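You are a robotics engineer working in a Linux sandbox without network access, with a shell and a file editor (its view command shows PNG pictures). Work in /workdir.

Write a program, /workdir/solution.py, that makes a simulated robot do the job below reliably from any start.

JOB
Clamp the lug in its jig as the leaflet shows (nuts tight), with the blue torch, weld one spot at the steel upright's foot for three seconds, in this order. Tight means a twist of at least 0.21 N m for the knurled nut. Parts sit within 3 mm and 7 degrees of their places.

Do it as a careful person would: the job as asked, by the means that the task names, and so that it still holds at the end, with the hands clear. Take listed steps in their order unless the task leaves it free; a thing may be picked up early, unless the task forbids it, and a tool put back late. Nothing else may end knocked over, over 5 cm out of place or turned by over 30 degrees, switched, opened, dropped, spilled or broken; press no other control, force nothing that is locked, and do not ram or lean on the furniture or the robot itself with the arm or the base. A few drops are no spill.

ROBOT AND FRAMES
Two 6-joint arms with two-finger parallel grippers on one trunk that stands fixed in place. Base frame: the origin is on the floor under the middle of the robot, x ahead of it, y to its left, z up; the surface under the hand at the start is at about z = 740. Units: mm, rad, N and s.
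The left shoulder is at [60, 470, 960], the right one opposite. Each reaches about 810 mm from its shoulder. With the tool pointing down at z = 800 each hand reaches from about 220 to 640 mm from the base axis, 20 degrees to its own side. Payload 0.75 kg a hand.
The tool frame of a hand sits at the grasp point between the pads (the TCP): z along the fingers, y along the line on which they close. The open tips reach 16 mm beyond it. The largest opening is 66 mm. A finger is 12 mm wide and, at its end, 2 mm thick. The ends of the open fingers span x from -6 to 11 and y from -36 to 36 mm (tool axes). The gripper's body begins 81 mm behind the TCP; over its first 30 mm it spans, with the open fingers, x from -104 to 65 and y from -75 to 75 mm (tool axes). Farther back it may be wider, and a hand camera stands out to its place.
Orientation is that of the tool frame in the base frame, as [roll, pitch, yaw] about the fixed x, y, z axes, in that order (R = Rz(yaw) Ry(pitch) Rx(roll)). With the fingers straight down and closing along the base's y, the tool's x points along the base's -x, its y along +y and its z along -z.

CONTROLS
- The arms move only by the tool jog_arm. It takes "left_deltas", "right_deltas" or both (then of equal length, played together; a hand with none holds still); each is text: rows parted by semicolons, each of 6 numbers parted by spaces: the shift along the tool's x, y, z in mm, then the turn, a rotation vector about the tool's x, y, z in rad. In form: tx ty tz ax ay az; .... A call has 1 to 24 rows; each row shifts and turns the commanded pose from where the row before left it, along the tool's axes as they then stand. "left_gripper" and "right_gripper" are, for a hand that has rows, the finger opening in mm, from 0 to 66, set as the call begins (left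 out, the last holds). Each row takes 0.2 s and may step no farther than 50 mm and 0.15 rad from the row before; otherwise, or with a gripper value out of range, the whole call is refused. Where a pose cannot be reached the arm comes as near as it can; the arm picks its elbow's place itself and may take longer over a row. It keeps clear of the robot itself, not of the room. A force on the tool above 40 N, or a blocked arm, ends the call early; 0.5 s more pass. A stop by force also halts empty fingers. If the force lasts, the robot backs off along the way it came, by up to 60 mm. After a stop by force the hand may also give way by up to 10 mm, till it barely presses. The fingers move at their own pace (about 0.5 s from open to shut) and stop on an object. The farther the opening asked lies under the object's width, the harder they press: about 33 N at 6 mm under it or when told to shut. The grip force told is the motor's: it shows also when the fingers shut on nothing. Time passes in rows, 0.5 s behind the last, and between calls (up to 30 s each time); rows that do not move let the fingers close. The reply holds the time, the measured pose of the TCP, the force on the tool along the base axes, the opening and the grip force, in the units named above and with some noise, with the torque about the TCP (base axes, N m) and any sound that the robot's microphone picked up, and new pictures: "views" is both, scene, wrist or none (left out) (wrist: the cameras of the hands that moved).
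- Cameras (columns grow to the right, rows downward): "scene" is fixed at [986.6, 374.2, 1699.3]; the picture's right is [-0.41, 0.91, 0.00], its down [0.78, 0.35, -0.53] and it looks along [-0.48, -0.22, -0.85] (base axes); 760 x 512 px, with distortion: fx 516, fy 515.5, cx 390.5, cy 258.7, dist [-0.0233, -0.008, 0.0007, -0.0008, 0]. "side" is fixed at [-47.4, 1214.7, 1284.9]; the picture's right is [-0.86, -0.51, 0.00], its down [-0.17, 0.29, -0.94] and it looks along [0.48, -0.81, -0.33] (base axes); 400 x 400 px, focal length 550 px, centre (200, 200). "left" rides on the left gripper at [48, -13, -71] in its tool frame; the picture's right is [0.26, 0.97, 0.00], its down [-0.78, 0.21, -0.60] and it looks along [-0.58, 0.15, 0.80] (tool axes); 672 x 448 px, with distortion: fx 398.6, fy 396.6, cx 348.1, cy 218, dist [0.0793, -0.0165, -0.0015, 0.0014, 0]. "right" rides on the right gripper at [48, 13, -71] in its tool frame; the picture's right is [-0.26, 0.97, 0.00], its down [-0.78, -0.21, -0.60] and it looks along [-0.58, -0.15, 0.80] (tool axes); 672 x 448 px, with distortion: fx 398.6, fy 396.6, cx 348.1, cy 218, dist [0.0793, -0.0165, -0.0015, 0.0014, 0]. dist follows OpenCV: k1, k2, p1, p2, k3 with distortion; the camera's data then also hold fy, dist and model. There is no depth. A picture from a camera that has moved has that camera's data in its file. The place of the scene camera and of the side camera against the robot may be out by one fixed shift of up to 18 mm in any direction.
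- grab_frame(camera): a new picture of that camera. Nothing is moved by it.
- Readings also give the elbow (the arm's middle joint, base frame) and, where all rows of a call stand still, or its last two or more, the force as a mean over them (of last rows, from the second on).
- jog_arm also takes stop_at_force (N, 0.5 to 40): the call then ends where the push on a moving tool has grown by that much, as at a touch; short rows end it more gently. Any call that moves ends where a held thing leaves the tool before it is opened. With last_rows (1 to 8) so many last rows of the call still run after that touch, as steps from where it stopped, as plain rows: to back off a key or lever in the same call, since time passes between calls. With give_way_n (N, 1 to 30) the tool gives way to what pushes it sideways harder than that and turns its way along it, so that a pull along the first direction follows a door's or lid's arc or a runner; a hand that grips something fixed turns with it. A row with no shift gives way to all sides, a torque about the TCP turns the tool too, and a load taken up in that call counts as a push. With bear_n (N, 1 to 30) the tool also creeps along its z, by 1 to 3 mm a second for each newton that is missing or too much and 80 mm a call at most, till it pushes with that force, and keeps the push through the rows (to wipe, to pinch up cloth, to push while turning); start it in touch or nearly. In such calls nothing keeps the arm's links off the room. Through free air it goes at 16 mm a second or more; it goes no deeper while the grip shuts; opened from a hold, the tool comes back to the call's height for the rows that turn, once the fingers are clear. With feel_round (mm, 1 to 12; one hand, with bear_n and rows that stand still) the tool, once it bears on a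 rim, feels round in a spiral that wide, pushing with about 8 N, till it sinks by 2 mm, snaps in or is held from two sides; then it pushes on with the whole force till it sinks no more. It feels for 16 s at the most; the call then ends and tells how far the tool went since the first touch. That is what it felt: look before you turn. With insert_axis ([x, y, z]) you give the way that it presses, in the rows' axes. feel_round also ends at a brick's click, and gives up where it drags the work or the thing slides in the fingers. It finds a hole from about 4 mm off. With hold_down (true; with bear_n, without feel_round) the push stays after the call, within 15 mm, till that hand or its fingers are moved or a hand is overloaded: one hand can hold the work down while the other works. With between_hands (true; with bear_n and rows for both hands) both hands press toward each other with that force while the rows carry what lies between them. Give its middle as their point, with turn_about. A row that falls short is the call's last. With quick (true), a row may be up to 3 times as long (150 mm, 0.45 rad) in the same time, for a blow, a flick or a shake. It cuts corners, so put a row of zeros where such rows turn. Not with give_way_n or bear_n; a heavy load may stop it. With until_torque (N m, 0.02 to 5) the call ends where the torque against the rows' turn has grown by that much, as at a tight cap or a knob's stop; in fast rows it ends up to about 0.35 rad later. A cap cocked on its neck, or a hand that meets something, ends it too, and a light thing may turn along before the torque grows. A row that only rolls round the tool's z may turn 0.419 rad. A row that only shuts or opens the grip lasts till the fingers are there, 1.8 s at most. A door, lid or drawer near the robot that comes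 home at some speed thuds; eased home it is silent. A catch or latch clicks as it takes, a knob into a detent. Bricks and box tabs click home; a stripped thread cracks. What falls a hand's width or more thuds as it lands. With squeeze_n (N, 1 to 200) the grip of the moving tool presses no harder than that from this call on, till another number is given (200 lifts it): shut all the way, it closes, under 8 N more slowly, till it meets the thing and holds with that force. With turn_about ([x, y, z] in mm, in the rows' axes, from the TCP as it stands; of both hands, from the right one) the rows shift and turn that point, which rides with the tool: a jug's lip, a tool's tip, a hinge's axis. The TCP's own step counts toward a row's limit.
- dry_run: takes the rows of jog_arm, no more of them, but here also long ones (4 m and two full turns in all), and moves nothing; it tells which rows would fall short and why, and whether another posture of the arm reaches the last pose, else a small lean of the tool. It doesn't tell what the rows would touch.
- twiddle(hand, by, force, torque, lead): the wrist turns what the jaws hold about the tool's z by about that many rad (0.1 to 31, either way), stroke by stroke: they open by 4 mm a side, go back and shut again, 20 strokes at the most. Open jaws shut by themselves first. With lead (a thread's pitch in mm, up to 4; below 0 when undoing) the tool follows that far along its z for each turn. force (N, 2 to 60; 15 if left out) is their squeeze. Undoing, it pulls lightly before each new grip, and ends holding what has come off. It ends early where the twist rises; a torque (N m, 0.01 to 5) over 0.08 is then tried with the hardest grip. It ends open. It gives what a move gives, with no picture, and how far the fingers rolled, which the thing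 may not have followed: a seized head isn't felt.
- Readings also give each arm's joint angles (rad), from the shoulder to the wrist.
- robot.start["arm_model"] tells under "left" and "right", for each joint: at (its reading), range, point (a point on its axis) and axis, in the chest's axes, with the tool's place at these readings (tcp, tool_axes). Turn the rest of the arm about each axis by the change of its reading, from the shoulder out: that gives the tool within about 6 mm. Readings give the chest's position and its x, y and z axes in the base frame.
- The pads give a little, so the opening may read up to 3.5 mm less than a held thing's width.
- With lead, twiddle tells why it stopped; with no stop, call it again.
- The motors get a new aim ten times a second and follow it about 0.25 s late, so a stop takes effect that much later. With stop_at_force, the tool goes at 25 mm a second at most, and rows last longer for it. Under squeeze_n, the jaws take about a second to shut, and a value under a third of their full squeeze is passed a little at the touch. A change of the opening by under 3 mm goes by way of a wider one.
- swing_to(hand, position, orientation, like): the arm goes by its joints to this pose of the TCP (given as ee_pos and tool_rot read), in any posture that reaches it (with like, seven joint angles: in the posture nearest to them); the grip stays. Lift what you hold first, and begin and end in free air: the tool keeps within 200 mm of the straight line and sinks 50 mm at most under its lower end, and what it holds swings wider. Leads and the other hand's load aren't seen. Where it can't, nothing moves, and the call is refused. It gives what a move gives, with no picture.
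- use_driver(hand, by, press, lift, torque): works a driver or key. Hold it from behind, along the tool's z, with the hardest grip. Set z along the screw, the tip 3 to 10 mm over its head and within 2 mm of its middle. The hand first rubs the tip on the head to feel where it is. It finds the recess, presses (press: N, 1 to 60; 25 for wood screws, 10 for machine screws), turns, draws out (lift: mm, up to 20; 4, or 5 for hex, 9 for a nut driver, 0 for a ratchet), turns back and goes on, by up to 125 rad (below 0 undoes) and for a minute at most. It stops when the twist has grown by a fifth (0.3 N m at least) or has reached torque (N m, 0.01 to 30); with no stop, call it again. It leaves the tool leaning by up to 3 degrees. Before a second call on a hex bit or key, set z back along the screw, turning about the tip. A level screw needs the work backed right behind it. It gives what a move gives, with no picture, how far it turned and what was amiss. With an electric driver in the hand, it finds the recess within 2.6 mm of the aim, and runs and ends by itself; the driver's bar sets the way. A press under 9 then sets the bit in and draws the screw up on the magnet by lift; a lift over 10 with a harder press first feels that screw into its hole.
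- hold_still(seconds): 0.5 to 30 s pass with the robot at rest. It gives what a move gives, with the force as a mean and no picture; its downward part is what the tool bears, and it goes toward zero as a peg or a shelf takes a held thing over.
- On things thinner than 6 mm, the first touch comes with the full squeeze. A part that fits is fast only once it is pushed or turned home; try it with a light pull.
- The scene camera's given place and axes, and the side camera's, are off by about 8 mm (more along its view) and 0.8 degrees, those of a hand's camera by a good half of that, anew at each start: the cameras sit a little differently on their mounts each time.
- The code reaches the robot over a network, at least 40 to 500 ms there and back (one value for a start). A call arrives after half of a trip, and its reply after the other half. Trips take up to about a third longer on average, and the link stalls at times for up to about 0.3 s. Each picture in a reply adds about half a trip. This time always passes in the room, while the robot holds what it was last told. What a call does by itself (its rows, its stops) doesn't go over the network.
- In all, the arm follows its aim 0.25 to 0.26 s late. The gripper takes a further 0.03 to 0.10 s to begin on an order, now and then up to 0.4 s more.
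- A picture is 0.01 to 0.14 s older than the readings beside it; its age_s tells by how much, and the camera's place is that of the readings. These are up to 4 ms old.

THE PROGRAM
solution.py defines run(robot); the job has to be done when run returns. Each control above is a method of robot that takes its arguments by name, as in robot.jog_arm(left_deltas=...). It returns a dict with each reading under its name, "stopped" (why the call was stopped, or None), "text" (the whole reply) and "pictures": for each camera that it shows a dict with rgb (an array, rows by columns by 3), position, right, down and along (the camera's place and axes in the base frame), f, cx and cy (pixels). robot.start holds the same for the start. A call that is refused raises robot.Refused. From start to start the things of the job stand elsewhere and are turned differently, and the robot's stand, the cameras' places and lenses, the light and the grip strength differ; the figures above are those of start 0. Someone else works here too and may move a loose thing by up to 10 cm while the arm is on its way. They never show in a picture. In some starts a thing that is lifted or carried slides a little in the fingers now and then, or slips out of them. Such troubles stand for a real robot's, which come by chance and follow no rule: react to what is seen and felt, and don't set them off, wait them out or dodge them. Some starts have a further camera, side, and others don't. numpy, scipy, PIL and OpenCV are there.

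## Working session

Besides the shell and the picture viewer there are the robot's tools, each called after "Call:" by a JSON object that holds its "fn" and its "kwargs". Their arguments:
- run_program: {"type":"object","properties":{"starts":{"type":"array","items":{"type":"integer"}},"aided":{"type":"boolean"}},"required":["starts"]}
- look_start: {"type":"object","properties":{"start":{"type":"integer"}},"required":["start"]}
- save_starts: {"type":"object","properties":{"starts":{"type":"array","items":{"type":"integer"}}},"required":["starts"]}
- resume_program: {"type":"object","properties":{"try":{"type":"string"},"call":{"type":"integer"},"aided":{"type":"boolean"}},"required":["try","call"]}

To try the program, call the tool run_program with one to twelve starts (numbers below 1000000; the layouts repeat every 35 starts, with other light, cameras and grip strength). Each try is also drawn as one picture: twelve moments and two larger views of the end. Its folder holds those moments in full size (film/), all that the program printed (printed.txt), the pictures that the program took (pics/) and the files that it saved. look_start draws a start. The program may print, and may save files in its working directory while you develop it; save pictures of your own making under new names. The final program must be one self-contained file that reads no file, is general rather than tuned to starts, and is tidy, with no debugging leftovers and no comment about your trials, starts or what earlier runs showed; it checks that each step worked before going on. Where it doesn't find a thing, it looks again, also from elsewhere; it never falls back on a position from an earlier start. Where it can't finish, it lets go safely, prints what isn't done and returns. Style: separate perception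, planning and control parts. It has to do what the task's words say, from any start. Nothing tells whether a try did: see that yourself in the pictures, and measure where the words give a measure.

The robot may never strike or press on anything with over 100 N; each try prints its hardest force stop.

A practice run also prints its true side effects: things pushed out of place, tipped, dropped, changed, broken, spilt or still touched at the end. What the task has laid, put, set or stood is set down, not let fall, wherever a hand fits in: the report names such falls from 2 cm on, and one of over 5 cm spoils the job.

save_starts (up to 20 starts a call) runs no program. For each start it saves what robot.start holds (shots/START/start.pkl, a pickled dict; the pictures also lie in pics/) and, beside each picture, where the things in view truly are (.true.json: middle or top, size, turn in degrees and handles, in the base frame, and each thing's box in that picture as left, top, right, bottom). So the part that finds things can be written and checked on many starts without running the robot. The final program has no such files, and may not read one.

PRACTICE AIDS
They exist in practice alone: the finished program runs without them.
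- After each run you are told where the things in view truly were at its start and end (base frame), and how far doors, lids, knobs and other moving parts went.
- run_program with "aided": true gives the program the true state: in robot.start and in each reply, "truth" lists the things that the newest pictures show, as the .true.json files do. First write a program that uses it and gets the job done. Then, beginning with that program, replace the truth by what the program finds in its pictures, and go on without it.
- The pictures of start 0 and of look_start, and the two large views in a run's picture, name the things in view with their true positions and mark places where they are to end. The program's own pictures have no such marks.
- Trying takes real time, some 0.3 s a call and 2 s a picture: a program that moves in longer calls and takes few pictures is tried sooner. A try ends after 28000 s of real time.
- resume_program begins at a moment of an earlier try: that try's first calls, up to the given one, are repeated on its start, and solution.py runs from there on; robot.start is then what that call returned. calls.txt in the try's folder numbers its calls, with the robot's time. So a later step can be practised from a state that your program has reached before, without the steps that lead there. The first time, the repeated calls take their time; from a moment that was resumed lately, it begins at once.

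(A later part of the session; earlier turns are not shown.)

```bash
cd /workdir; ls; ls src exp tmp | head -120; wc -l src/*.py *.py
```

```text
ba.py
dev.py
exp
pics
runs
shots
shp.py
solution.py
src
start0
tile.py
tmp
viz.py
exp:
e2.py

src:
a_geom.py
c_fit.py
d_hand.py
kin0.py

tmp:
P.json
a.png
b.png
cal.pkl
f.py
g.py
h.py
sc0.png
sc1.png
sc2.png
  156 src/a_geom.py
  244 src/c_fit.py
   40 src/d_hand.py
   69 src/kin0.py
   35 ba.py
   32 dev.py
   46 shp.py
  114 solution.py
   20 tile.py
   23 viz.py
  779 total
```

```bash
cd /workdir; cat src/a_geom.py; cat src/c_fit.py
```

```text
import itertools

import cv2
import numpy as np
from scipy.spatial import ConvexHull
from scipy.spatial.transform import Rotation


# ======================================================================================
# Geometry: poses are 4 x 4 matrices, lengths are in mm
# ======================================================================================

def pose(position=(0, 0, 0), rotation=None):
    T = np.eye(4)
    T[:3, 3] = position
    if rotation is not None:
        T[:3, :3] = rotation
    return T


def shift(x=0.0, y=0.0, z=0.0):
    return pose((x, y, z))


def turn(axis, degrees):
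    """A turn about the x (0), y (1) or z (2) axis."""
    c, s = np.cos(np.radians(degrees)), np.sin(np.radians(degrees))
    i, j = (axis + 1) % 3, (axis + 2) % 3
    T = np.eye(4)
    T[i, i], T[i, j], T[j, i], T[j, j] = c, -s, s, c
    return T


def rx(degrees):
    return turn(0, degrees)


def ry(degrees):
    return turn(1, degrees)


def rz(degrees):
    return turn(2, degrees)


def inv(T):
    return pose(-T[:3, :3].T @ T[:3, 3], T[:3, :3].T)


def apply(T, points):
    return np.asarray(points, float) @ T[:3, :3].T + T[:3, 3]


def to_step(T):
    """A pose as six numbers: its shift and its rotation vector."""
    return np.r_[T[:3, 3], Rotation.from_matrix(T[:3, :3]).as_rotvec()]


def from_step(step):
    return pose(step[:3], Rotation.from_rotvec(step[3:]).as_matrix())


def apart(A, B):
    """The distance (mm) and the angle (degrees) between two poses."""
    step = to_step(inv(A) @ B)
    return np.linalg.norm(step[:3]), np.degrees(np.linalg.norm(step[3:]))


def bearing(vector):
    return np.degrees(np.arctan2(vector[1], vector[0]))


def wrap(degrees):
    return (degrees + 180.0) % 360.0 - 180.0


def unit(vectors):
    vectors = np.asarray(vectors, float)
    return vectors / np.maximum(np.linalg.norm(vectors, axis=-1, keepdims=True), 1e-9)


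def spread(mm, degrees):
    """Six standard deviations of a pose; each argument is one number or three."""
    return np.r_[np.ones(3) * mm, np.radians(np.ones(3) * degrees)]


def rectangle(x, y, length, width):
    return np.array([[-1, -1], [1, -1], [1, 1], [-1, 1]]) * [length / 2, width / 2] + [x, y]


def circle(x, y, diameter, sides=24, phase=0.0):
    a = np.radians(phase) + np.arange(sides) * 2 * np.pi / sides
    return np.c_[np.cos(a), np.sin(a)] * diameter / 2 + [x, y]


class Prism:
    """An anticlockwise outline with holes, drawn out from z0 to z1 in the frame `place`."""

    CELL = 0.25

    def __init__(self, outline, z0, z1, holes=(), place=np.eye(4), top=1.0, foot=1.0, sides=1.0):
        self.rings = [np.asarray(outline, float)] + [np.asarray(h, float)[::-1] for h in holes]
        self.place = place
        self.trust = (top, foot, sides)
        self.low = np.r_[self.rings[0].min(0), z0]
        self.high = np.r_[self.rings[0].max(0), z1]
        size = np.ceil((self.high - self.low)[1::-1] / self.CELL).astype(int) + 1
        filled = np.zeros(size, np.uint8)
        cv2.fillPoly(filled, [np.round((r - self.low[:2]) / self.CELL).astype(np.int32) for r in self.rings], 1)
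        self.filled = cv2.erode(filled, np.ones((3, 3), np.uint8), borderValue=0) > 0

    def edges(self):
        """Rows of: start, end, the two faces' normals, whether it is only a contour, and its weight."""
        rows, up = [], np.array([0.0, 0.0, 1.0])
        top, foot, sides = self.trust
        for ring in self.rings:
            corners = np.c_[ring, np.zeros(len(ring))]
            normals = np.cross(unit(np.roll(corners, -1, 0) - corners), up)
            for a, b, n, before in zip(corners, np.roll(corners, -1, 0), normals, np.roll(normals, 1, 0)):
                low, high = up * self.low[2], up * self.high[2]
                rows.append(np.r_[a + high, b + high, n, up, 0, top])
                rows.append(np.r_[a + low, b + low, n, -up, 0, foot])
                rows.append(np.r_[a + low, a + high, n, before, n @ before > 0.95, sides])
        rows = np.array([row for row in rows if row[13] > 0]).reshape(-1, 14)
        for k in range(0, 12, 3):
            rows[:, k:k + 3] = rows[:, k:k + 3] @ self.place[:3, :3].T + self.place[:3, 3] * (k < 6)
        return rows

    def holds(self, points):
        """Which points (in the prism's own frame) lie in its material."""
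        inside = np.all((points > self.low + 0.1) & (points < self.high - 0.1), axis=-1)
        cells = np.round((points[inside][:, :2] - self.low[:2]) / self.CELL).astype(int)
        inside[inside] = self.filled[cells[:, 1], cells[:, 0]]
        return inside

    def hides(self, eye, points):
        """Which points the prism hides from the eye."""
        back = inv(self.place)
        eye, points = apply(back, eye), apply(back, points)
        ways = eye - points + 1e-9
        a, b = (self.low - points) / ways, (self.high - points) / ways
        first, last = np.minimum(a, b).max(1).clip(0), np.maximum(a, b).min(1).clip(None, 1)
        hidden = last > first + 1e-4
        if hidden.any():
            t = first[hidden, None] + (last - first)[hidden, None] * np.linspace(0.03, 0.97, 14)
            hidden[hidden] = self.holds(points[hidden, None] + t[..., None] * ways[hidden, None]).any(1)
        return hidden


class Shape:
    """A rigid thing made of prisms, and of lines that show from every side."""

    def __init__(self, *prisms, lines=()):
        self.prisms = prisms
        self.edges = np.vstack([p.edges() for p in prisms] + [np.r_[a, b, 0, 0, 1, 0, 0, -1, 0, 1] for a, b in lines])


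# ======================================================================================
# Perception: fitting the shapes' edges to pictures
# ======================================================================================

class Frame:
    """A pose to be estimated, with what is expected of it; without `sigma` it is taken as known."""

    def __init__(self, local, sigma=None, parent=None):
        self.local, self.expected, self.sigma, self.parent = local.copy(), local.copy(), sigma, parent
        self.doubt = np.zeros(6)

    @property
    def world(self):
        return self.parent.world @ self.local if self.parent else self.local

    def free_chain(self):
        return [self] * (self.sigma is not None) + (self.parent.free_chain() if self.parent else [])


class Body:
    """A shape at a frame. With weight 0 it only hides what lies behind it."""

    def __init__(self, shape, frame, weight=1.0):
        self.shape, self.frame, self.weight = shape, frame, weight


class View:
    """A picture whose camera sits at `mount` on `frame`."""

    ANGLES = 12
    FAR = 1e4

    def __init__(self, picture, frame, mount=np.eye(4)):
        self.rgb = np.ascontiguousarray(picture["rgb"], dtype=np.uint8)
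        self.frame, self.mount = frame, mount
        self.focal = np.array([picture["f"], picture.get("fy", picture["f"])], float)
        self.centre = np.array([picture["cx"], picture["cy"]], float) - 0.5
        self.dist = np.array(picture.get("dist", np.zeros(5)), float)
        self.sight = np.zeros(self.rgb.shape[:2], np.float32)
        self.sight[3:-3, 3:-3] = self.FAR
        self.tones = cv2.GaussianBlur(np.sqrt(self.rgb.astype(np.float32) + 25.0) * 22.0, (0, 0), 0.7)
        self._edge_maps = {}

    @property
    def camera(self):
        return self.frame.world @ self.mount

    def project(self, points):
        """Pixels of world points; those far outside the picture come out as large numbers."""
        local = apply(inv(self.camera), points)
        x, y = (local[:, :2] / np.maximum(local[:, 2:], 1.0)).T
        k1, k2, p1, p2, k3 = self.dist
        r2 = np.minimum(x * x + y * y, 1.5)
        radial = 1 + r2 * (k1 + r2 * (k2 + r2 * k3))
        near = r2 < 1.5
        u = x * radial + near * (2 * p1 * x * y + p2 * (r2 + 2 * x * x))
        v = y * radial + near * (2 * p2 * x * y + p1 * (r2 + 2 * y * y))
        return np.c_[u, v] * self.focal + self.centre

    def rays(self, pixels):
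        K = np.array([[self.focal[0], 0, self.centre[0]], [0, self.focal[1], self.centre[1]], [0, 0, 1]])
        flat = cv2.undistortPoints(np.asarray(pixels, float).reshape(-1, 1, 2), K, self.dist)[:, 0]
        return np.c_[flat, np.ones(len(flat))] @ self.camera[:3, :3].T

    def at_height(self, pixels, z):
        rays, eye = self.rays(pixels), self.camera[:3, 3]
        return eye + rays * ((z - eye[2]) / np.minimum(rays[:, 2:], -1e-3))

    def depths(self, points):
        return (points - self.camera[:3, 3]) @ self.camera[:3, 2]

    def shows(self, pixels, depths=FAR - 1):
        """Whether the sight through these pixels is free as far as these depths."""
        rows, columns = self.sight.shape
        cells = np.round(pixels).clip(0, [columns - 1, rows - 1]).astype(int)
        return (self.sight[cells[..., 1], cells[..., 0]] > depths) & (depths > 10)

    def flow(self, points, frame):
        """How the pixels of world points move with each of a frame's six steps: n x 2 x 6."""
        camera, world = self.camera, frame.world
        local = apply(inv(camera), points)
        lens = np.zeros((len(points), 2, 3))
        lens[:, 0, 0] = lens[:, 1, 1] = 1
        lens[:, :, 2] = -local[:, :2] / local[:, 2:]
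        lens *= self.focal[:, None] / local[:, 2, None, None]
        axes = world[:3, :3].T
        motion = np.concatenate([np.broadcast_to(axes, (len(points), 3, 3)),
                                 np.cross(axes, (points - world[:3, 3])[:, None])], 1)
        return lens @ (motion @ camera[:3, :3]).transpose(0, 2, 1)

    def edge_maps(self, slack):
        """For each direction, how clear an edge lies within about `slack` pixels: from 0 to 1."""
        if slack not in self._edge_maps:
            smooth = cv2.GaussianBlur(self.tones, (0, 0), 0.9)
            gx, gy = (cv2.Sobel(smooth, cv2.CV_32F, k, 1 - k, scale=0.125) for k in (1, 0))
            xx, xy, yy = (gx * gx).mean(2), (gx * gy).mean(2), (gy * gy).mean(2)
            strength = (xx + yy) / (xx + yy + 9.0)
            direction = 0.5 * np.arctan2(2 * xy, xx - yy)
            disc = cv2.getStructuringElement(cv2.MORPH_ELLIPSE, (slack // 2 * 2 + 1,) * 2)
            maps = np.array([cv2.GaussianBlur(cv2.dilate(strength * np.cos(direction - np.float32(a)) ** 12, disc),
                                              (0, 0), 0.5 * slack)
                             for a in np.arange(self.ANGLES) * np.pi / self.ANGLES])
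            self._edge_maps[slack] = maps - 0.5 * maps.mean(0)
        return self._edge_maps[slack]


class Trace:
    """Points along the edges of a body that a view should show."""

    def __init__(self, view, body, bodies, spacing=4.0):
        self.view, self.body = view, body
        world, edges = body.frame.world, body.shape.edges
        eye = apply(inv(world), view.camera[:3, 3])
        sight = unit(eye - 0.5 * (edges[:, 0:3] + edges[:, 3:6]))
        one, two = (sight * edges[:, 6:9]).sum(1) > 0, (sight * edges[:, 9:12]).sum(1) > 0
        index = np.flatnonzero(np.where(edges[:, 12] > 0, one != two, one | two))
        start, way = edges[index, 0:3], edges[index, 3:6] - edges[index, 0:3]
        distance = np.linalg.norm(start + 0.5 * way - eye, axis=1)
        counts = np.ceil(np.linalg.norm(way, axis=1) * view.focal[0] / distance / spacing).clip(1, 200).astype(int)
        which = np.repeat(np.arange(len(index)), counts)
        share = (np.arange(len(which)) - (np.cumsum(counts) - counts)[which] + 0.5) / counts[which]
        local = start[which] + way[which] * share[:, None]
        points = apply(world, local)
        pixels = view.project(points)
        tangents = (view.project(apply(world, local + 0.1 * (way / counts[:, None])[which])) - pixels) * 10
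        lengths = np.linalg.norm(tangents, axis=1)
        depths = view.depths(points)
        keep = view.shows(pixels, depths) & (lengths > 0.2)
        for other in bodies:
            back = inv(other.frame.world)
            for prism in other.shape.prisms:
                keep[keep] = ~prism.hides(apply(back, view.camera[:3, 3]), apply(back, points[keep]))
        self.edge, self.share = index[which][keep], share[keep]  #DBG
        self.local, self.pixels, self.tangents = local[keep], pixels[keep], unit(tangents[keep])
        self.normals, self.depths = self.tangents[:, ::-1] * [1, -1], depths[keep]
        self.weights = (np.minimum(lengths / spacing, 1.5) * edges[index, 13][which])[keep] * body.weight

    def flows(self):
        """For each free frame that matters here, how the points' pixels move with it."""
        points = apply(self.body.frame.world, self.local)
        carried, carrying = self.body.frame.free_chain(), self.view.frame.free_chain()
        return {frame: sign * self.view.flow(points, frame)
                for sign, chain, other in ((1, carried, carrying), (-1, carrying, carried))
                for frame in chain if frame not in other}

    def find_edges(self, reach):
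        """Look across the expected edge for those in the picture, up to `reach` pixels to each side."""
        across = np.arange(-reach - 2, reach + 3.0)
        self.offsets = self.strengths = np.zeros((0, len(across) - 4))
        if not len(self.pixels):
            return
        lines = self.pixels[:, None] + across[:, None] * self.normals[:, None]
        profile = sum(cv2.remap(self.view.tones, (lines + k * self.tangents[:, None]).astype(np.float32), None,
                                cv2.INTER_CUBIC, borderMode=cv2.BORDER_REPLICATE) for k in (-1.6, 0, 1.6)) / 3
        slope = np.sqrt(((profile[:, 2:] - profile[:, :-2]) ** 2).mean(2)) / 2
        left, middle, right = slope[:, :-2], slope[:, 1:-1], slope[:, 2:]
        peak = (middle >= left) & (middle > right)
        peak &= self.view.shows(lines[:, 2:-2], self.depths[:, None])
        fine = 0.5 * (right - left) / np.maximum(2 * middle - left - right, 1e-6)
        self.offsets = across[2:-2] + fine.clip(-0.5, 0.5)
        self.strengths = peak * middle ** 3 / (middle ** 3 + 12.0) * (middle / (middle.max(1)[:, None] + 1e-6)) ** 0.3

    def match(self, scale):
        """Each point's distance to its likeliest edge (pixels), and how well that fits: from 0 to 1."""
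        now = self.view.project(apply(self.body.frame.world, self.local))
        misses = self.offsets - ((now - self.pixels) * self.normals).sum(1)[:, None]
        fits = self.strengths / (1 + (misses / (2 * scale)) ** 2) ** 2
        best = (np.arange(len(fits)), fits.argmax(1))
        return misses[best], fits[best]


class Fit:
    """Moves the free frames of views and bodies until the bodies' edges lie on those in the pictures."""

    def __init__(self, views, bodies, reaches=(8, 4, 3)):
        frames = list(dict.fromkeys(f for thing in [*views, *bodies] for f in thing.frame.free_chain()))
        self.views, self.bodies = views, bodies
        for reach in reaches:
            self.traces = [Trace(v, b, bodies) for v in views for b in bodies if b.weight > 0]
            for trace in self.traces:
                trace.find_edges(reach)
            if frames:
                slopes = [self._slopes(trace, frames) for trace in self.traces]
                for scale in np.geomspace(0.35 * reach, max(0.15 * reach, 0.6), 5):
                    self._step(frames, slopes, scale)

    @staticmethod
    def _slopes(trace, frames):
        flows = trace.flows()
        return np.hstack([np.einsum("ni,nij->nj", trace.normals, flows[f]) if f in flows
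                          else np.zeros((len(trace.local), 6)) for f in frames])

    def _step(self, frames, slopes, scale):
        firmness = np.concatenate([f.sigma ** -2.0 for f in frames])
        A = np.diag(firmness)
        b = firmness * np.concatenate([to_step(inv(f.local) @ f.expected) for f in frames])
        for trace, J in zip(self.traces, slopes):
            misses, fits = trace.match(scale)
            weights = trace.weights * fits / (2.5 * scale) ** 2
            A += J.T @ (J * weights[:, None])
            b += J.T @ (weights * misses)
        covariance = np.linalg.inv(A)
        doubts = np.sqrt(np.diag(covariance)).reshape(-1, 6)
        for frame, step, doubt in zip(frames, (covariance @ b).reshape(-1, 6), doubts):
            frame.local, frame.doubt = frame.local @ from_step(step), doubt

    def support(self, body=None, view=None):
        """The share of the expected edges that the pictures show, and how many points tell so."""
        found = total = 0.0
        for trace in self.traces:
            if body in (None, trace.body) and view in (None, trace.view):
                found += trace.weights @ trace.match(1.0)[1]
                total += trace.weights.sum()
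        return found / max(total, 1e-6), total


def search(views, bodies, frame, steps, slack, only=None):
    """Give a frame the one of many small steps (n x 6) that puts most edges near those in the pictures."""
    scores, total = np.zeros(len(steps)), 1e-6
    for view, body in itertools.product(views, only or bodies):
        trace = Trace(view, body, bodies, spacing=7.0)
        flow = trace.flows().get(frame)
        if flow is None or body.weight == 0 or not len(flow):
            continue
        maps = np.where(view.sight > np.median(trace.depths), view.edge_maps(slack), np.float32(0.1))
        layer = np.round(np.arctan2(*trace.normals.T[::-1]) / np.pi * view.ANGLES).astype(int) % view.ANGLES
        for k in range(0, len(steps), 1000):
            moved = np.round(trace.pixels[:, :, None] + flow @ steps[k:k + 1000].T).astype(int)
            u, v = moved[:, 0].clip(0, maps.shape[2] - 1), moved[:, 1].clip(0, maps.shape[1] - 1)
            scores[k:k + 1000] += trace.weights @ maps[layer[:, None], v, u]
        total += trace.weights.sum()
    off = (steps - to_step(inv(frame.local) @ frame.expected)) / frame.sigma
    scores = scores / total - 0.002 * (off ** 2).sum(1)
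    frame.local = frame.local @ from_step(steps[scores.argmax()])
    return scores.max()


def step_grid(spans, pitches, axes=np.eye(3)):
    """All steps within six spans (mm, then degrees), given along `axes`."""
    ranges = [np.arange(-(span // pitch), span // pitch + 1) * pitch for span, pitch in zip(spans, pitches)]
    grid = np.array(np.meshgrid(*ranges)).reshape(6, -1).T
    return np.c_[grid[:, :3] @ axes.T, np.radians(grid[:, 3:]) @ axes.T]
```

```bash
cd /workdir; cat src/d_hand.py; cat src/kin0.py; cat shp.py; cat tmp/P.json; cat exp/e2.py
```

```text
# ======================================================================================
# Perception: the fingers in their own camera
# ======================================================================================

# Corners of the finger on the tool's +y side, with the gripper shut (tool frame).
FINGER = dict(tip=(8.0, 0.1, 16.8), tip_back=(-1.7, -0.1, 16.3), tip_out=(7.8, 1.8, 17.0), root=(18.3, 6.4, -37.7),
              root_out=(18.1, 23.6, -33.3), root_back=(-22.1, 5.5, -40.7), window=(1.8, 1.9, -0.8),
              window_front=(10.0, 6.4, -43.5), window_back=(-12.3, 5.7, -40.7))
FINGER_LINES = [("tip", "tip_back"), ("tip_back", "root_back"), ("tip", "tip_out"), ("tip_out", "root_out"),
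                ("tip", "root"), ("window", "window_front"), ("window", "window_back")]
FINGER_HULLS = [ConvexHull(points).equations for points in (
    [*FINGER.values(), (-1.7, 1.8, 16.3), (-30, 7.5, -63), (-30, 30, -63), (10, 8, -63), (10, 30, -63)],
    [(x, y, z) for x, z in circle(15.5, -49.0, 19.6, 12) for y in (7.3, 28.0)] + [(18, 6.4, -37), (18, 25, -37)])]


def finger_outline(gap):
    def corner(name, side):
        return (np.array(FINGER[name]) + [0, gap / 2, 0]) * [1, side, 1]
    return Shape(lines=[(corner(a, side), corner(b, side)) for a, b in FINGER_LINES for side in (-1, 1)])


def finger_depths(view, gap):
    """For each pixel of a hand's camera, the depth at which a finger blocks the sight."""
    rows, columns = view.sight.shape
    u, v = np.meshgrid(np.arange(0.5, columns, 2), np.arange(0.5, rows, 2))
    rays = (view.rays(np.c_[u.ravel(), v.ravel()]) @ view.frame.world[:3, :3]).astype(np.float32)
    depths = np.full(len(rays), View.FAR, np.float32)
    for planes, side in itertools.product(FINGER_HULLS, (-1, 1)):
        eye = view.mount[:3, 3] * [1, side, 1] - [0, gap / 2, 0]
        enters, leaves = np.zeros(len(rays), np.float32), np.full(len(rays), View.FAR, np.float32)
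        for plane in planes:
            rate = rays @ np.float32(plane[:3] * [1, side, 1]) + 1e-9
            depth = -np.float32(plane[:3] @ eye + plane[3]) / rate
            np.maximum(enters, depth, out=enters, where=rate < 0)
            np.minimum(leaves, depth, out=leaves, where=rate > 0)
        np.minimum(depths, enters, out=depths, where=enters < leaves)
    depths = cv2.resize(depths.reshape(u.shape), (columns, rows), interpolation=cv2.INTER_NEAREST)
    return np.minimum(view.sight, cv2.erode(depths, np.ones((7, 7), np.uint8)))

import numpy as np, cv2, time
from scipy.spatial.transform import Rotation
def rot(v): return cv2.Rodrigues(np.asarray(v,float))[0]
def rotvec(R): return Rotation.from_matrix(R).as_rotvec()
def Rx(d): return rot([np.radians(d),0,0])
def Ry(d): return rot([0,np.radians(d),0])
def Rz(d): return rot([0,0,np.radians(d)])
def pose(p=(0,0,0),R=None):
    T=np.eye(4); T[:3,3]=p
    if R is not None: T[:3,:3]=R
    return T
def inv(T): return pose(-T[:3,:3].T@T[:3,3],T[:3,:3].T)
DOWN=np.diag([-1.,1,-1])
def lean(az,tilt,flip=False):
    return Rz(az)@Ry(-tilt)@DOWN@Rz(180*flip)
L1,L2,L3=305.9,300.0,199.7
class Kin:
    def __init__(s,hand): s.S=np.array([60,470 if hand=='left' else -470,960.])
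    def fk(s,q):
        d=np.degrees(q); A=Rz(d[0])@Ry(d[1]); B=A@Ry(d[2]); C=B@Rz(d[3])@Ry(d[4])@Rz(d[5])
        return pose(s.S+A[:,2]*L1+B[:,2]*L2+C[:,2]*L3,C)
    def ik(s,T,check=True):
        w=T[:3,3]-T[:3,2]*L3-s.S; az=np.arctan2(w[1],w[0]); D=np.linalg.norm(w)
        c=(D*D-L1*L1-L2*L2)/(2*L1*L2)
        if c>0.9995 and check: return None
        b=np.arccos(min(c,1)); a=np.arctan2(np.hypot(w[0],w[1]),w[2])-np.arctan2(L2*np.sin(b),L1+L2*np.cos(b))
        M=(Rz(np.degrees(az))@Ry(np.degrees(a+b))).T@T[:3,:3]
        q=np.array([az,a,b,np.arctan2(M[1,2],M[0,2]),np.arccos(M[2,2]),np.arctan2(M[2,1],-M[2,0])])
        if check and (a>1.41 or q[4]>2.18 or abs(q[3])>3.0 or abs(q[5])>3.03): return None
        return q
class Rec:
    def __init__(s,robot): s.r=robot; s.log=[]; s.start=robot.start; s.Refused=robot.Refused; s.last=robot.start; s.add('start',{},robot.start)
    def add(s,n,k,r):
        r=dict(r); r['pictures']={c:{a:b for a,b in p.items() if a!='rgb'} for c,p in r.get('pictures',{}).items()}
        s.log.append(dict(name=n,args=k,reply=r))
    def __getattr__(s,n):
        def f(**k):
            r=getattr(s.r,n)(**k); s.add(n,k,r)
            if 'left_ee_pos' in r: s.last=r
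            return r
        return f
    def save(s):
        import pickle; pickle.dump(s.log,open('log.pkl','wb'))
class Arm:
    def __init__(s,robot,hand): s.r=robot; s.h=hand; s.k=Kin(hand); s.C=s.read()
    def read(s): return pose(s.r.last[s.h+'_ee_pos'],Rotation.from_euler('xyz',s.r.last[s.h+'_tool_rot']).as_matrix())
    def play(s,Ts,gap=None,tag=None,**k):
        for i in range(0,len(Ts),24):
            rows=[]
            for T in Ts[i:i+24]:
                D=inv(s.C)@T; rows.append(np.r_[D[:3,3],rotvec(D[:3,:3])]); s.C=T
            kk=dict(k)
            if i+24<len(Ts): kk.pop('views',None)
            if gap is not None: kk[s.h+'_gripper']=gap
            r=s.r.jog_arm(**{s.h+'_deltas':';'.join(' '.join('%.5f'%v for v in x) for x in rows)},**kk)
            s.r.log[-1].update(C=s.C,hand=s.h,tag=tag)
            if r['stopped']: print('STOP',r['stopped']); s.C=s.read(); break
        return r
    def goq(s,q,still=1,**k):
        q0=s.k.ik(s.C,False); n=1
        while True:
            Ts=[s.k.fk(q0+(q-q0)*(i/n)) for i in range(n+1)]
            if all(np.linalg.norm((a-b)[:3,3])<35 and np.linalg.norm(rotvec(a[:3,:3].T@b[:3,:3]))<0.14 for a,b in zip(Ts,Ts[1:])) and abs(q-q0).max()/n<0.2: break
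            n+=1
        return s.play(Ts[1:]+Ts[-1:]*still,**k)
    def go(s,p,R,**k):
        q=s.k.ik(pose(p,R))
        if q is None: print('UNREACHABLE',s.h,p); return
        return s.goq(q,**k)
from ba import *
import os
P=dict(L=242,W=124,top=22,bx=109.5,by=50.5,bd=11.5,bh=3.5,px=47,py=-19,pd=7.5,ph=6,sx=72,sd=7.6,sh=28,hx=96,hw=24,hv=26,hh=8,hp=18,hd=6,ed=1.,
 cl1=-4,cd1=10,cl2=20,cd2=8, od=9.5,ox=47,oy=-19,ul=45,uw=7.5,uy=-8,gx=28,gy=11,gl=17,gw=7.5,
 nd=29.5,nb=9,nh=18,nk=5,
 bb=8,br=16,ry0=10,ry1=80,rl=190,plz=20,ply=-50,upy=45,guy=45,
 ur=21,us=6,uh=16,uhz=44,ut=44,gs=10,gt=10,gt0=-8,gt1=8)
if os.path.exists('tmp/P.json'): P.update(json.load(open('tmp/P.json')))
def make(P):
    g=type('G',(),P)
    pr=[Prism(rectangle(0,0,g.L,g.W),0,g.top-g.ed,foot=.5)]
    for s in(-1,1):
        pr+=[Prism(circle(s*g.px,g.py,g.pd),g.top,g.top+g.ph,foot=.3),Prism(circle(s*g.sx,0,g.sd),g.top,g.top+g.sh,foot=.3),Prism(rectangle(s*g.hx,0,g.hw,g.hv),g.top,g.top+g.hh,foot=.5),Prism(circle(s*g.hx,0,g.hd),g.top+g.hh,g.top+g.hp)]
        pr+=[Prism(circle(s*g.bx,u*g.by,g.bd,6,P.get(f'a{s}{u}',30)),g.top,g.top+g.bh,foot=.3) for u in(-1,1)]
    S=dict(jig=Shape(*pr))
    S['clamp']=Shape(Prism(rectangle(0,0,62,22),0,12,[circle(g.cl1,0,g.cd1),circle(g.cl2,0,g.cd2)]))
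    S['plate']=Shape(Prism(rectangle(0,0,120,58),0,8,[circle(s*g.ox,g.oy,g.od) for s in(-1,1)]+[rectangle(0,g.uy,g.ul,g.uw)]+[rectangle(s*g.gx,g.gy,g.gw,g.gl) for s in(-1,1)],foot=.5))
    S['nut']=Shape(Prism(circle(0,0,g.nd),g.nk,18,[circle(0,0,g.nb)]),Prism(circle(0,0,g.nh),0,g.nk,[circle(0,0,g.nb)],top=0))
    S['board']=Shape(Prism(rectangle(0,0,190,190),0,g.bb),Prism(rectangle(0,(g.ry0+g.ry1)/2,g.rl,g.ry1-g.ry0),g.bb,g.br))
    c=np.array([0,65-g.ur]); d=np.array([35,g.us])-c; a0=np.arctan2(d[1],d[0])+np.arccos(g.ur/np.linalg.norm(d)); a=np.linspace(a0,np.pi-a0,13)
    S['upright']=Shape(Prism([(-35,g.us),(-35,0),(-g.ut/2,0),(-g.ut/2,-7),(g.ut/2,-7),(g.ut/2,0),(35,0),(35,g.us),*(c+g.ur*np.c_[np.cos(a),np.sin(a)])],-3,3,[circle(0,g.uhz,g.uh)],rx(90)))
    S['gusset']=Shape(Prism([(-15,0),(g.gt0,0),(g.gt0,-7),(g.gt1,-7),(g.gt1,0),(15,0),(15,g.gs),(g.gt-15,37),(-15,37)],-3,3,(),rz(90)@rx(90)))
    return S
S=make(P)
def B(key,T,sigma=None,parent=None):
    b=Body(S[key],Frame(T,sigma,parent)); b.key=key; return b
def nominal(hand):
    s=1 if hand=='left' else -1
    al=unit([-0.577,0.153*s,0.802]); ri=unit(np.cross(al,[0,0,1.])); return pose([48,-12.8*s,-70.5],np.c_[ri,np.cross(al,ri),al])
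def calib(p,h):
    m=Frame(nominal(h),spread([9,9,15],0.4)); v=View(p,m); b=Body(finger_outline(66),Frame(np.eye(4)))
    search([v],[b],m,step_grid([8,8,12,0,0,0],[.7,.7,1.5,1,1,1]),3); Fit([v],[b],(12,8,6,4,3,3)); return m.local
def P_(run,n):
    f=sorted(glob.glob(f'{rundir(run)}/pics/{n}*.png'))[0]; return pic({**json.load(open(f[:-4]+'.json')),'file':f})
def V(p,h,m,gap=66,sig=spread(12,5)):
    v=View(p,Frame(campose(p)@inv(nominal(h)),sig),m); v.sight=finger_depths(v,gap); v.name=p['file'].split('/')[-1][:-4]; return v
def coarse(v,bodies):
    search([v],bodies,v.frame,step_grid([12,12,12,6,6,6],[4,4,6,2,2,3]),10)
    search([v],bodies,v.frame,step_grid([3,3,4,1.5,1.5,2],[1.5,1.5,2,.75,.75,1]),4); v._edge_maps={}
    return Fit([v],bodies,(8,6,4,3))
def truth_bodies(things):
    out=[]; s=spread([.4,.4,.01],[.01,.01,.4])
    for t in things:
        k={'slotted plate':'plate','steel upright':'upright','gusset':'gusset','strap clamp':'clamp','knurled nut':'nut','slotted board':'board'}.get(t['name'])
        if k: out.append(B(k,shift(*t['centre'][:2],t['foot_top_z'][0]+7*(k in('gusset','upright')))@rz(t['yaw']),s))
    return out
{"L": 249.49004164844962, "W": 129.65881612517464, "top": 20.205712385625272, "bx": 112.23720806211433, "by": 52.34769894049956, "bd": 10.282931966426707, "bh": 3.610146374646816, "px": 47.95152373460492, "py": -19.14214895362607, "pd": 6.1751535159141895, "ph": 6.969384404113313, "sx": 73.53005559778117, "sd": 7.313501100971888, "sh": 26.705157251904442, "hx": 97.89942271631358, "hw": 22.74767402244082, "hv": 25.014586691275486, "hh": 7.603191148649913, "hp": 18.4576802280981, "hd": 5.357329524026258, "ed": 1.0, "cl1": -4.049538325021543, "cd1": 8.939494513999689, "cl2": 20.06025485004402, "cd2": 7.044777657779625, "od": 8.588066188279667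, "ox": 48.11229426434652, "oy": -19.059066306230296, "ul": 40.53288327413617, "uw": 6.496795943890091, "uy": -5.9885725325111165, "gx": 25.060963143062903, "gy": 11.932953545993849, "gl": 16.545647664698514, "gw": 6.467936486307009, "nd": 28.864298390083462, "nb": 9.324027037037744, "nh": 16.383077306644186, "nk": 6.252238614218311, "bb": 7.452699099418707, "br": 16.62935527384477, "ry0": 5.0539765645944925, "ry1": 84.9167782092645, "rl": 190, "plz": 20, "ply": -50, "upy": 45, "guy": 45, "ur": 21.728411512278697, "us": 12.489627425820045, "uh": 16.411977752485605, "uhz": 44.164868975876104, "ut": 44, "gs": 10.663473444474015, "gt": 10.044268641325713, "gt0": -8, "gt1": 8, "a-1-1": 30, "a-11": 30, "a1-1": 30, "a11": 30}def run(robot):
    np.set_printoptions(precision=2,suppress=True)
    r=Rec(robot); L=Arm(r,'left'); R=Arm(r,'right'); W=dict(views='wrist')
    try:
        # the right camera looks at the left gripper
        R.go([300,-200,1000],lean(90,54),gap=66)
        L.go([300,70,900],lean(0,0))
        R.go([300,-130,970],lean(80,54),**W)
        L.go([300,70,900],lean(-90,0)); r.grab_frame(camera='right')
        L.go([300,70,900],lean(-180,0),gap=30); r.grab_frame(camera='right')
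        L.go([300,-60,950],lean(-180,0),gap=30); r.grab_frame(camera='right')
        L.go([300,-60,950],lean(-90,0),gap=30); r.grab_frame(camera='right')
        L.go([300,-60,950],lean(-45,0),gap=30); r.grab_frame(camera='right')
        L.go([300,-60,950],lean(0,0),gap=30); r.grab_frame(camera='right')
        L.go([330,200,950],lean(0,0))
        R.go([330,-300,950],lean(30,0))
        for g in (66,45,25,8,0): L.go([330,280,860],lean(0,0),gap=g,still=4,**W)
        L.go([330,100,900],lean(0,0),gap=66)
        J=np.array([445,20,0])
        L.go(J+[-150,0,930],lean(0,0),**W)
        L.go(J+[-110,0,830],lean(0,20),**W)
        L.go(J+[-70,50,800],lean(-90,30),**W)
        L.go(J+[0,100,850],lean(-90,0),**W)
        L.go(J+[70,50,800],lean(-90,35),**W)
        L.go(J+[0,40,900],lean(-90,35))
        L.go(J+[0,0,900],lean(-90,35,True),**W)
        L.go(J+[70,0,830],lean(-90,40,True),**W)
        L.go(J+[-70,0,830],lean(-90,35,True),**W)
        L.go(J+[-70,0,830],lean(-90,10,True),**W)
        L.go(J+[-70,30,900],lean(-45,10))
        L.go(J+[0,0,900],lean(0,35,True),**W)
        L.go(J+[-70,0,830],lean(0,35,True),**W)
        L.go(J+[70,0,840],lean(0,40,True),**W)
        # friction of each joint
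        q0=L.k.ik(pose(J+[30,-20,840],lean(0,40,True)))
        L.goq(q0)
        for j in range(6):
            for v in [4,8,12,16,20,16,12,8,6,4,2,0,-2,-4,-8,-4,0,2,4,6,8,10,12,0]:
                q=q0.copy(); q[j]+=v/1000; L.goq(q,still=0,tag=('j',j,v))
        L.go([400,200,950],lean(0,0))
        L.go([560,200,860],lean(0,30),**W)
        L.go([600,200,860],lean(0,30),**W)
        L.go([600,330,880],lean(0,25),**W)
        L.go([650,300,960],lean(0,30),**W)
    finally: r.save()
```

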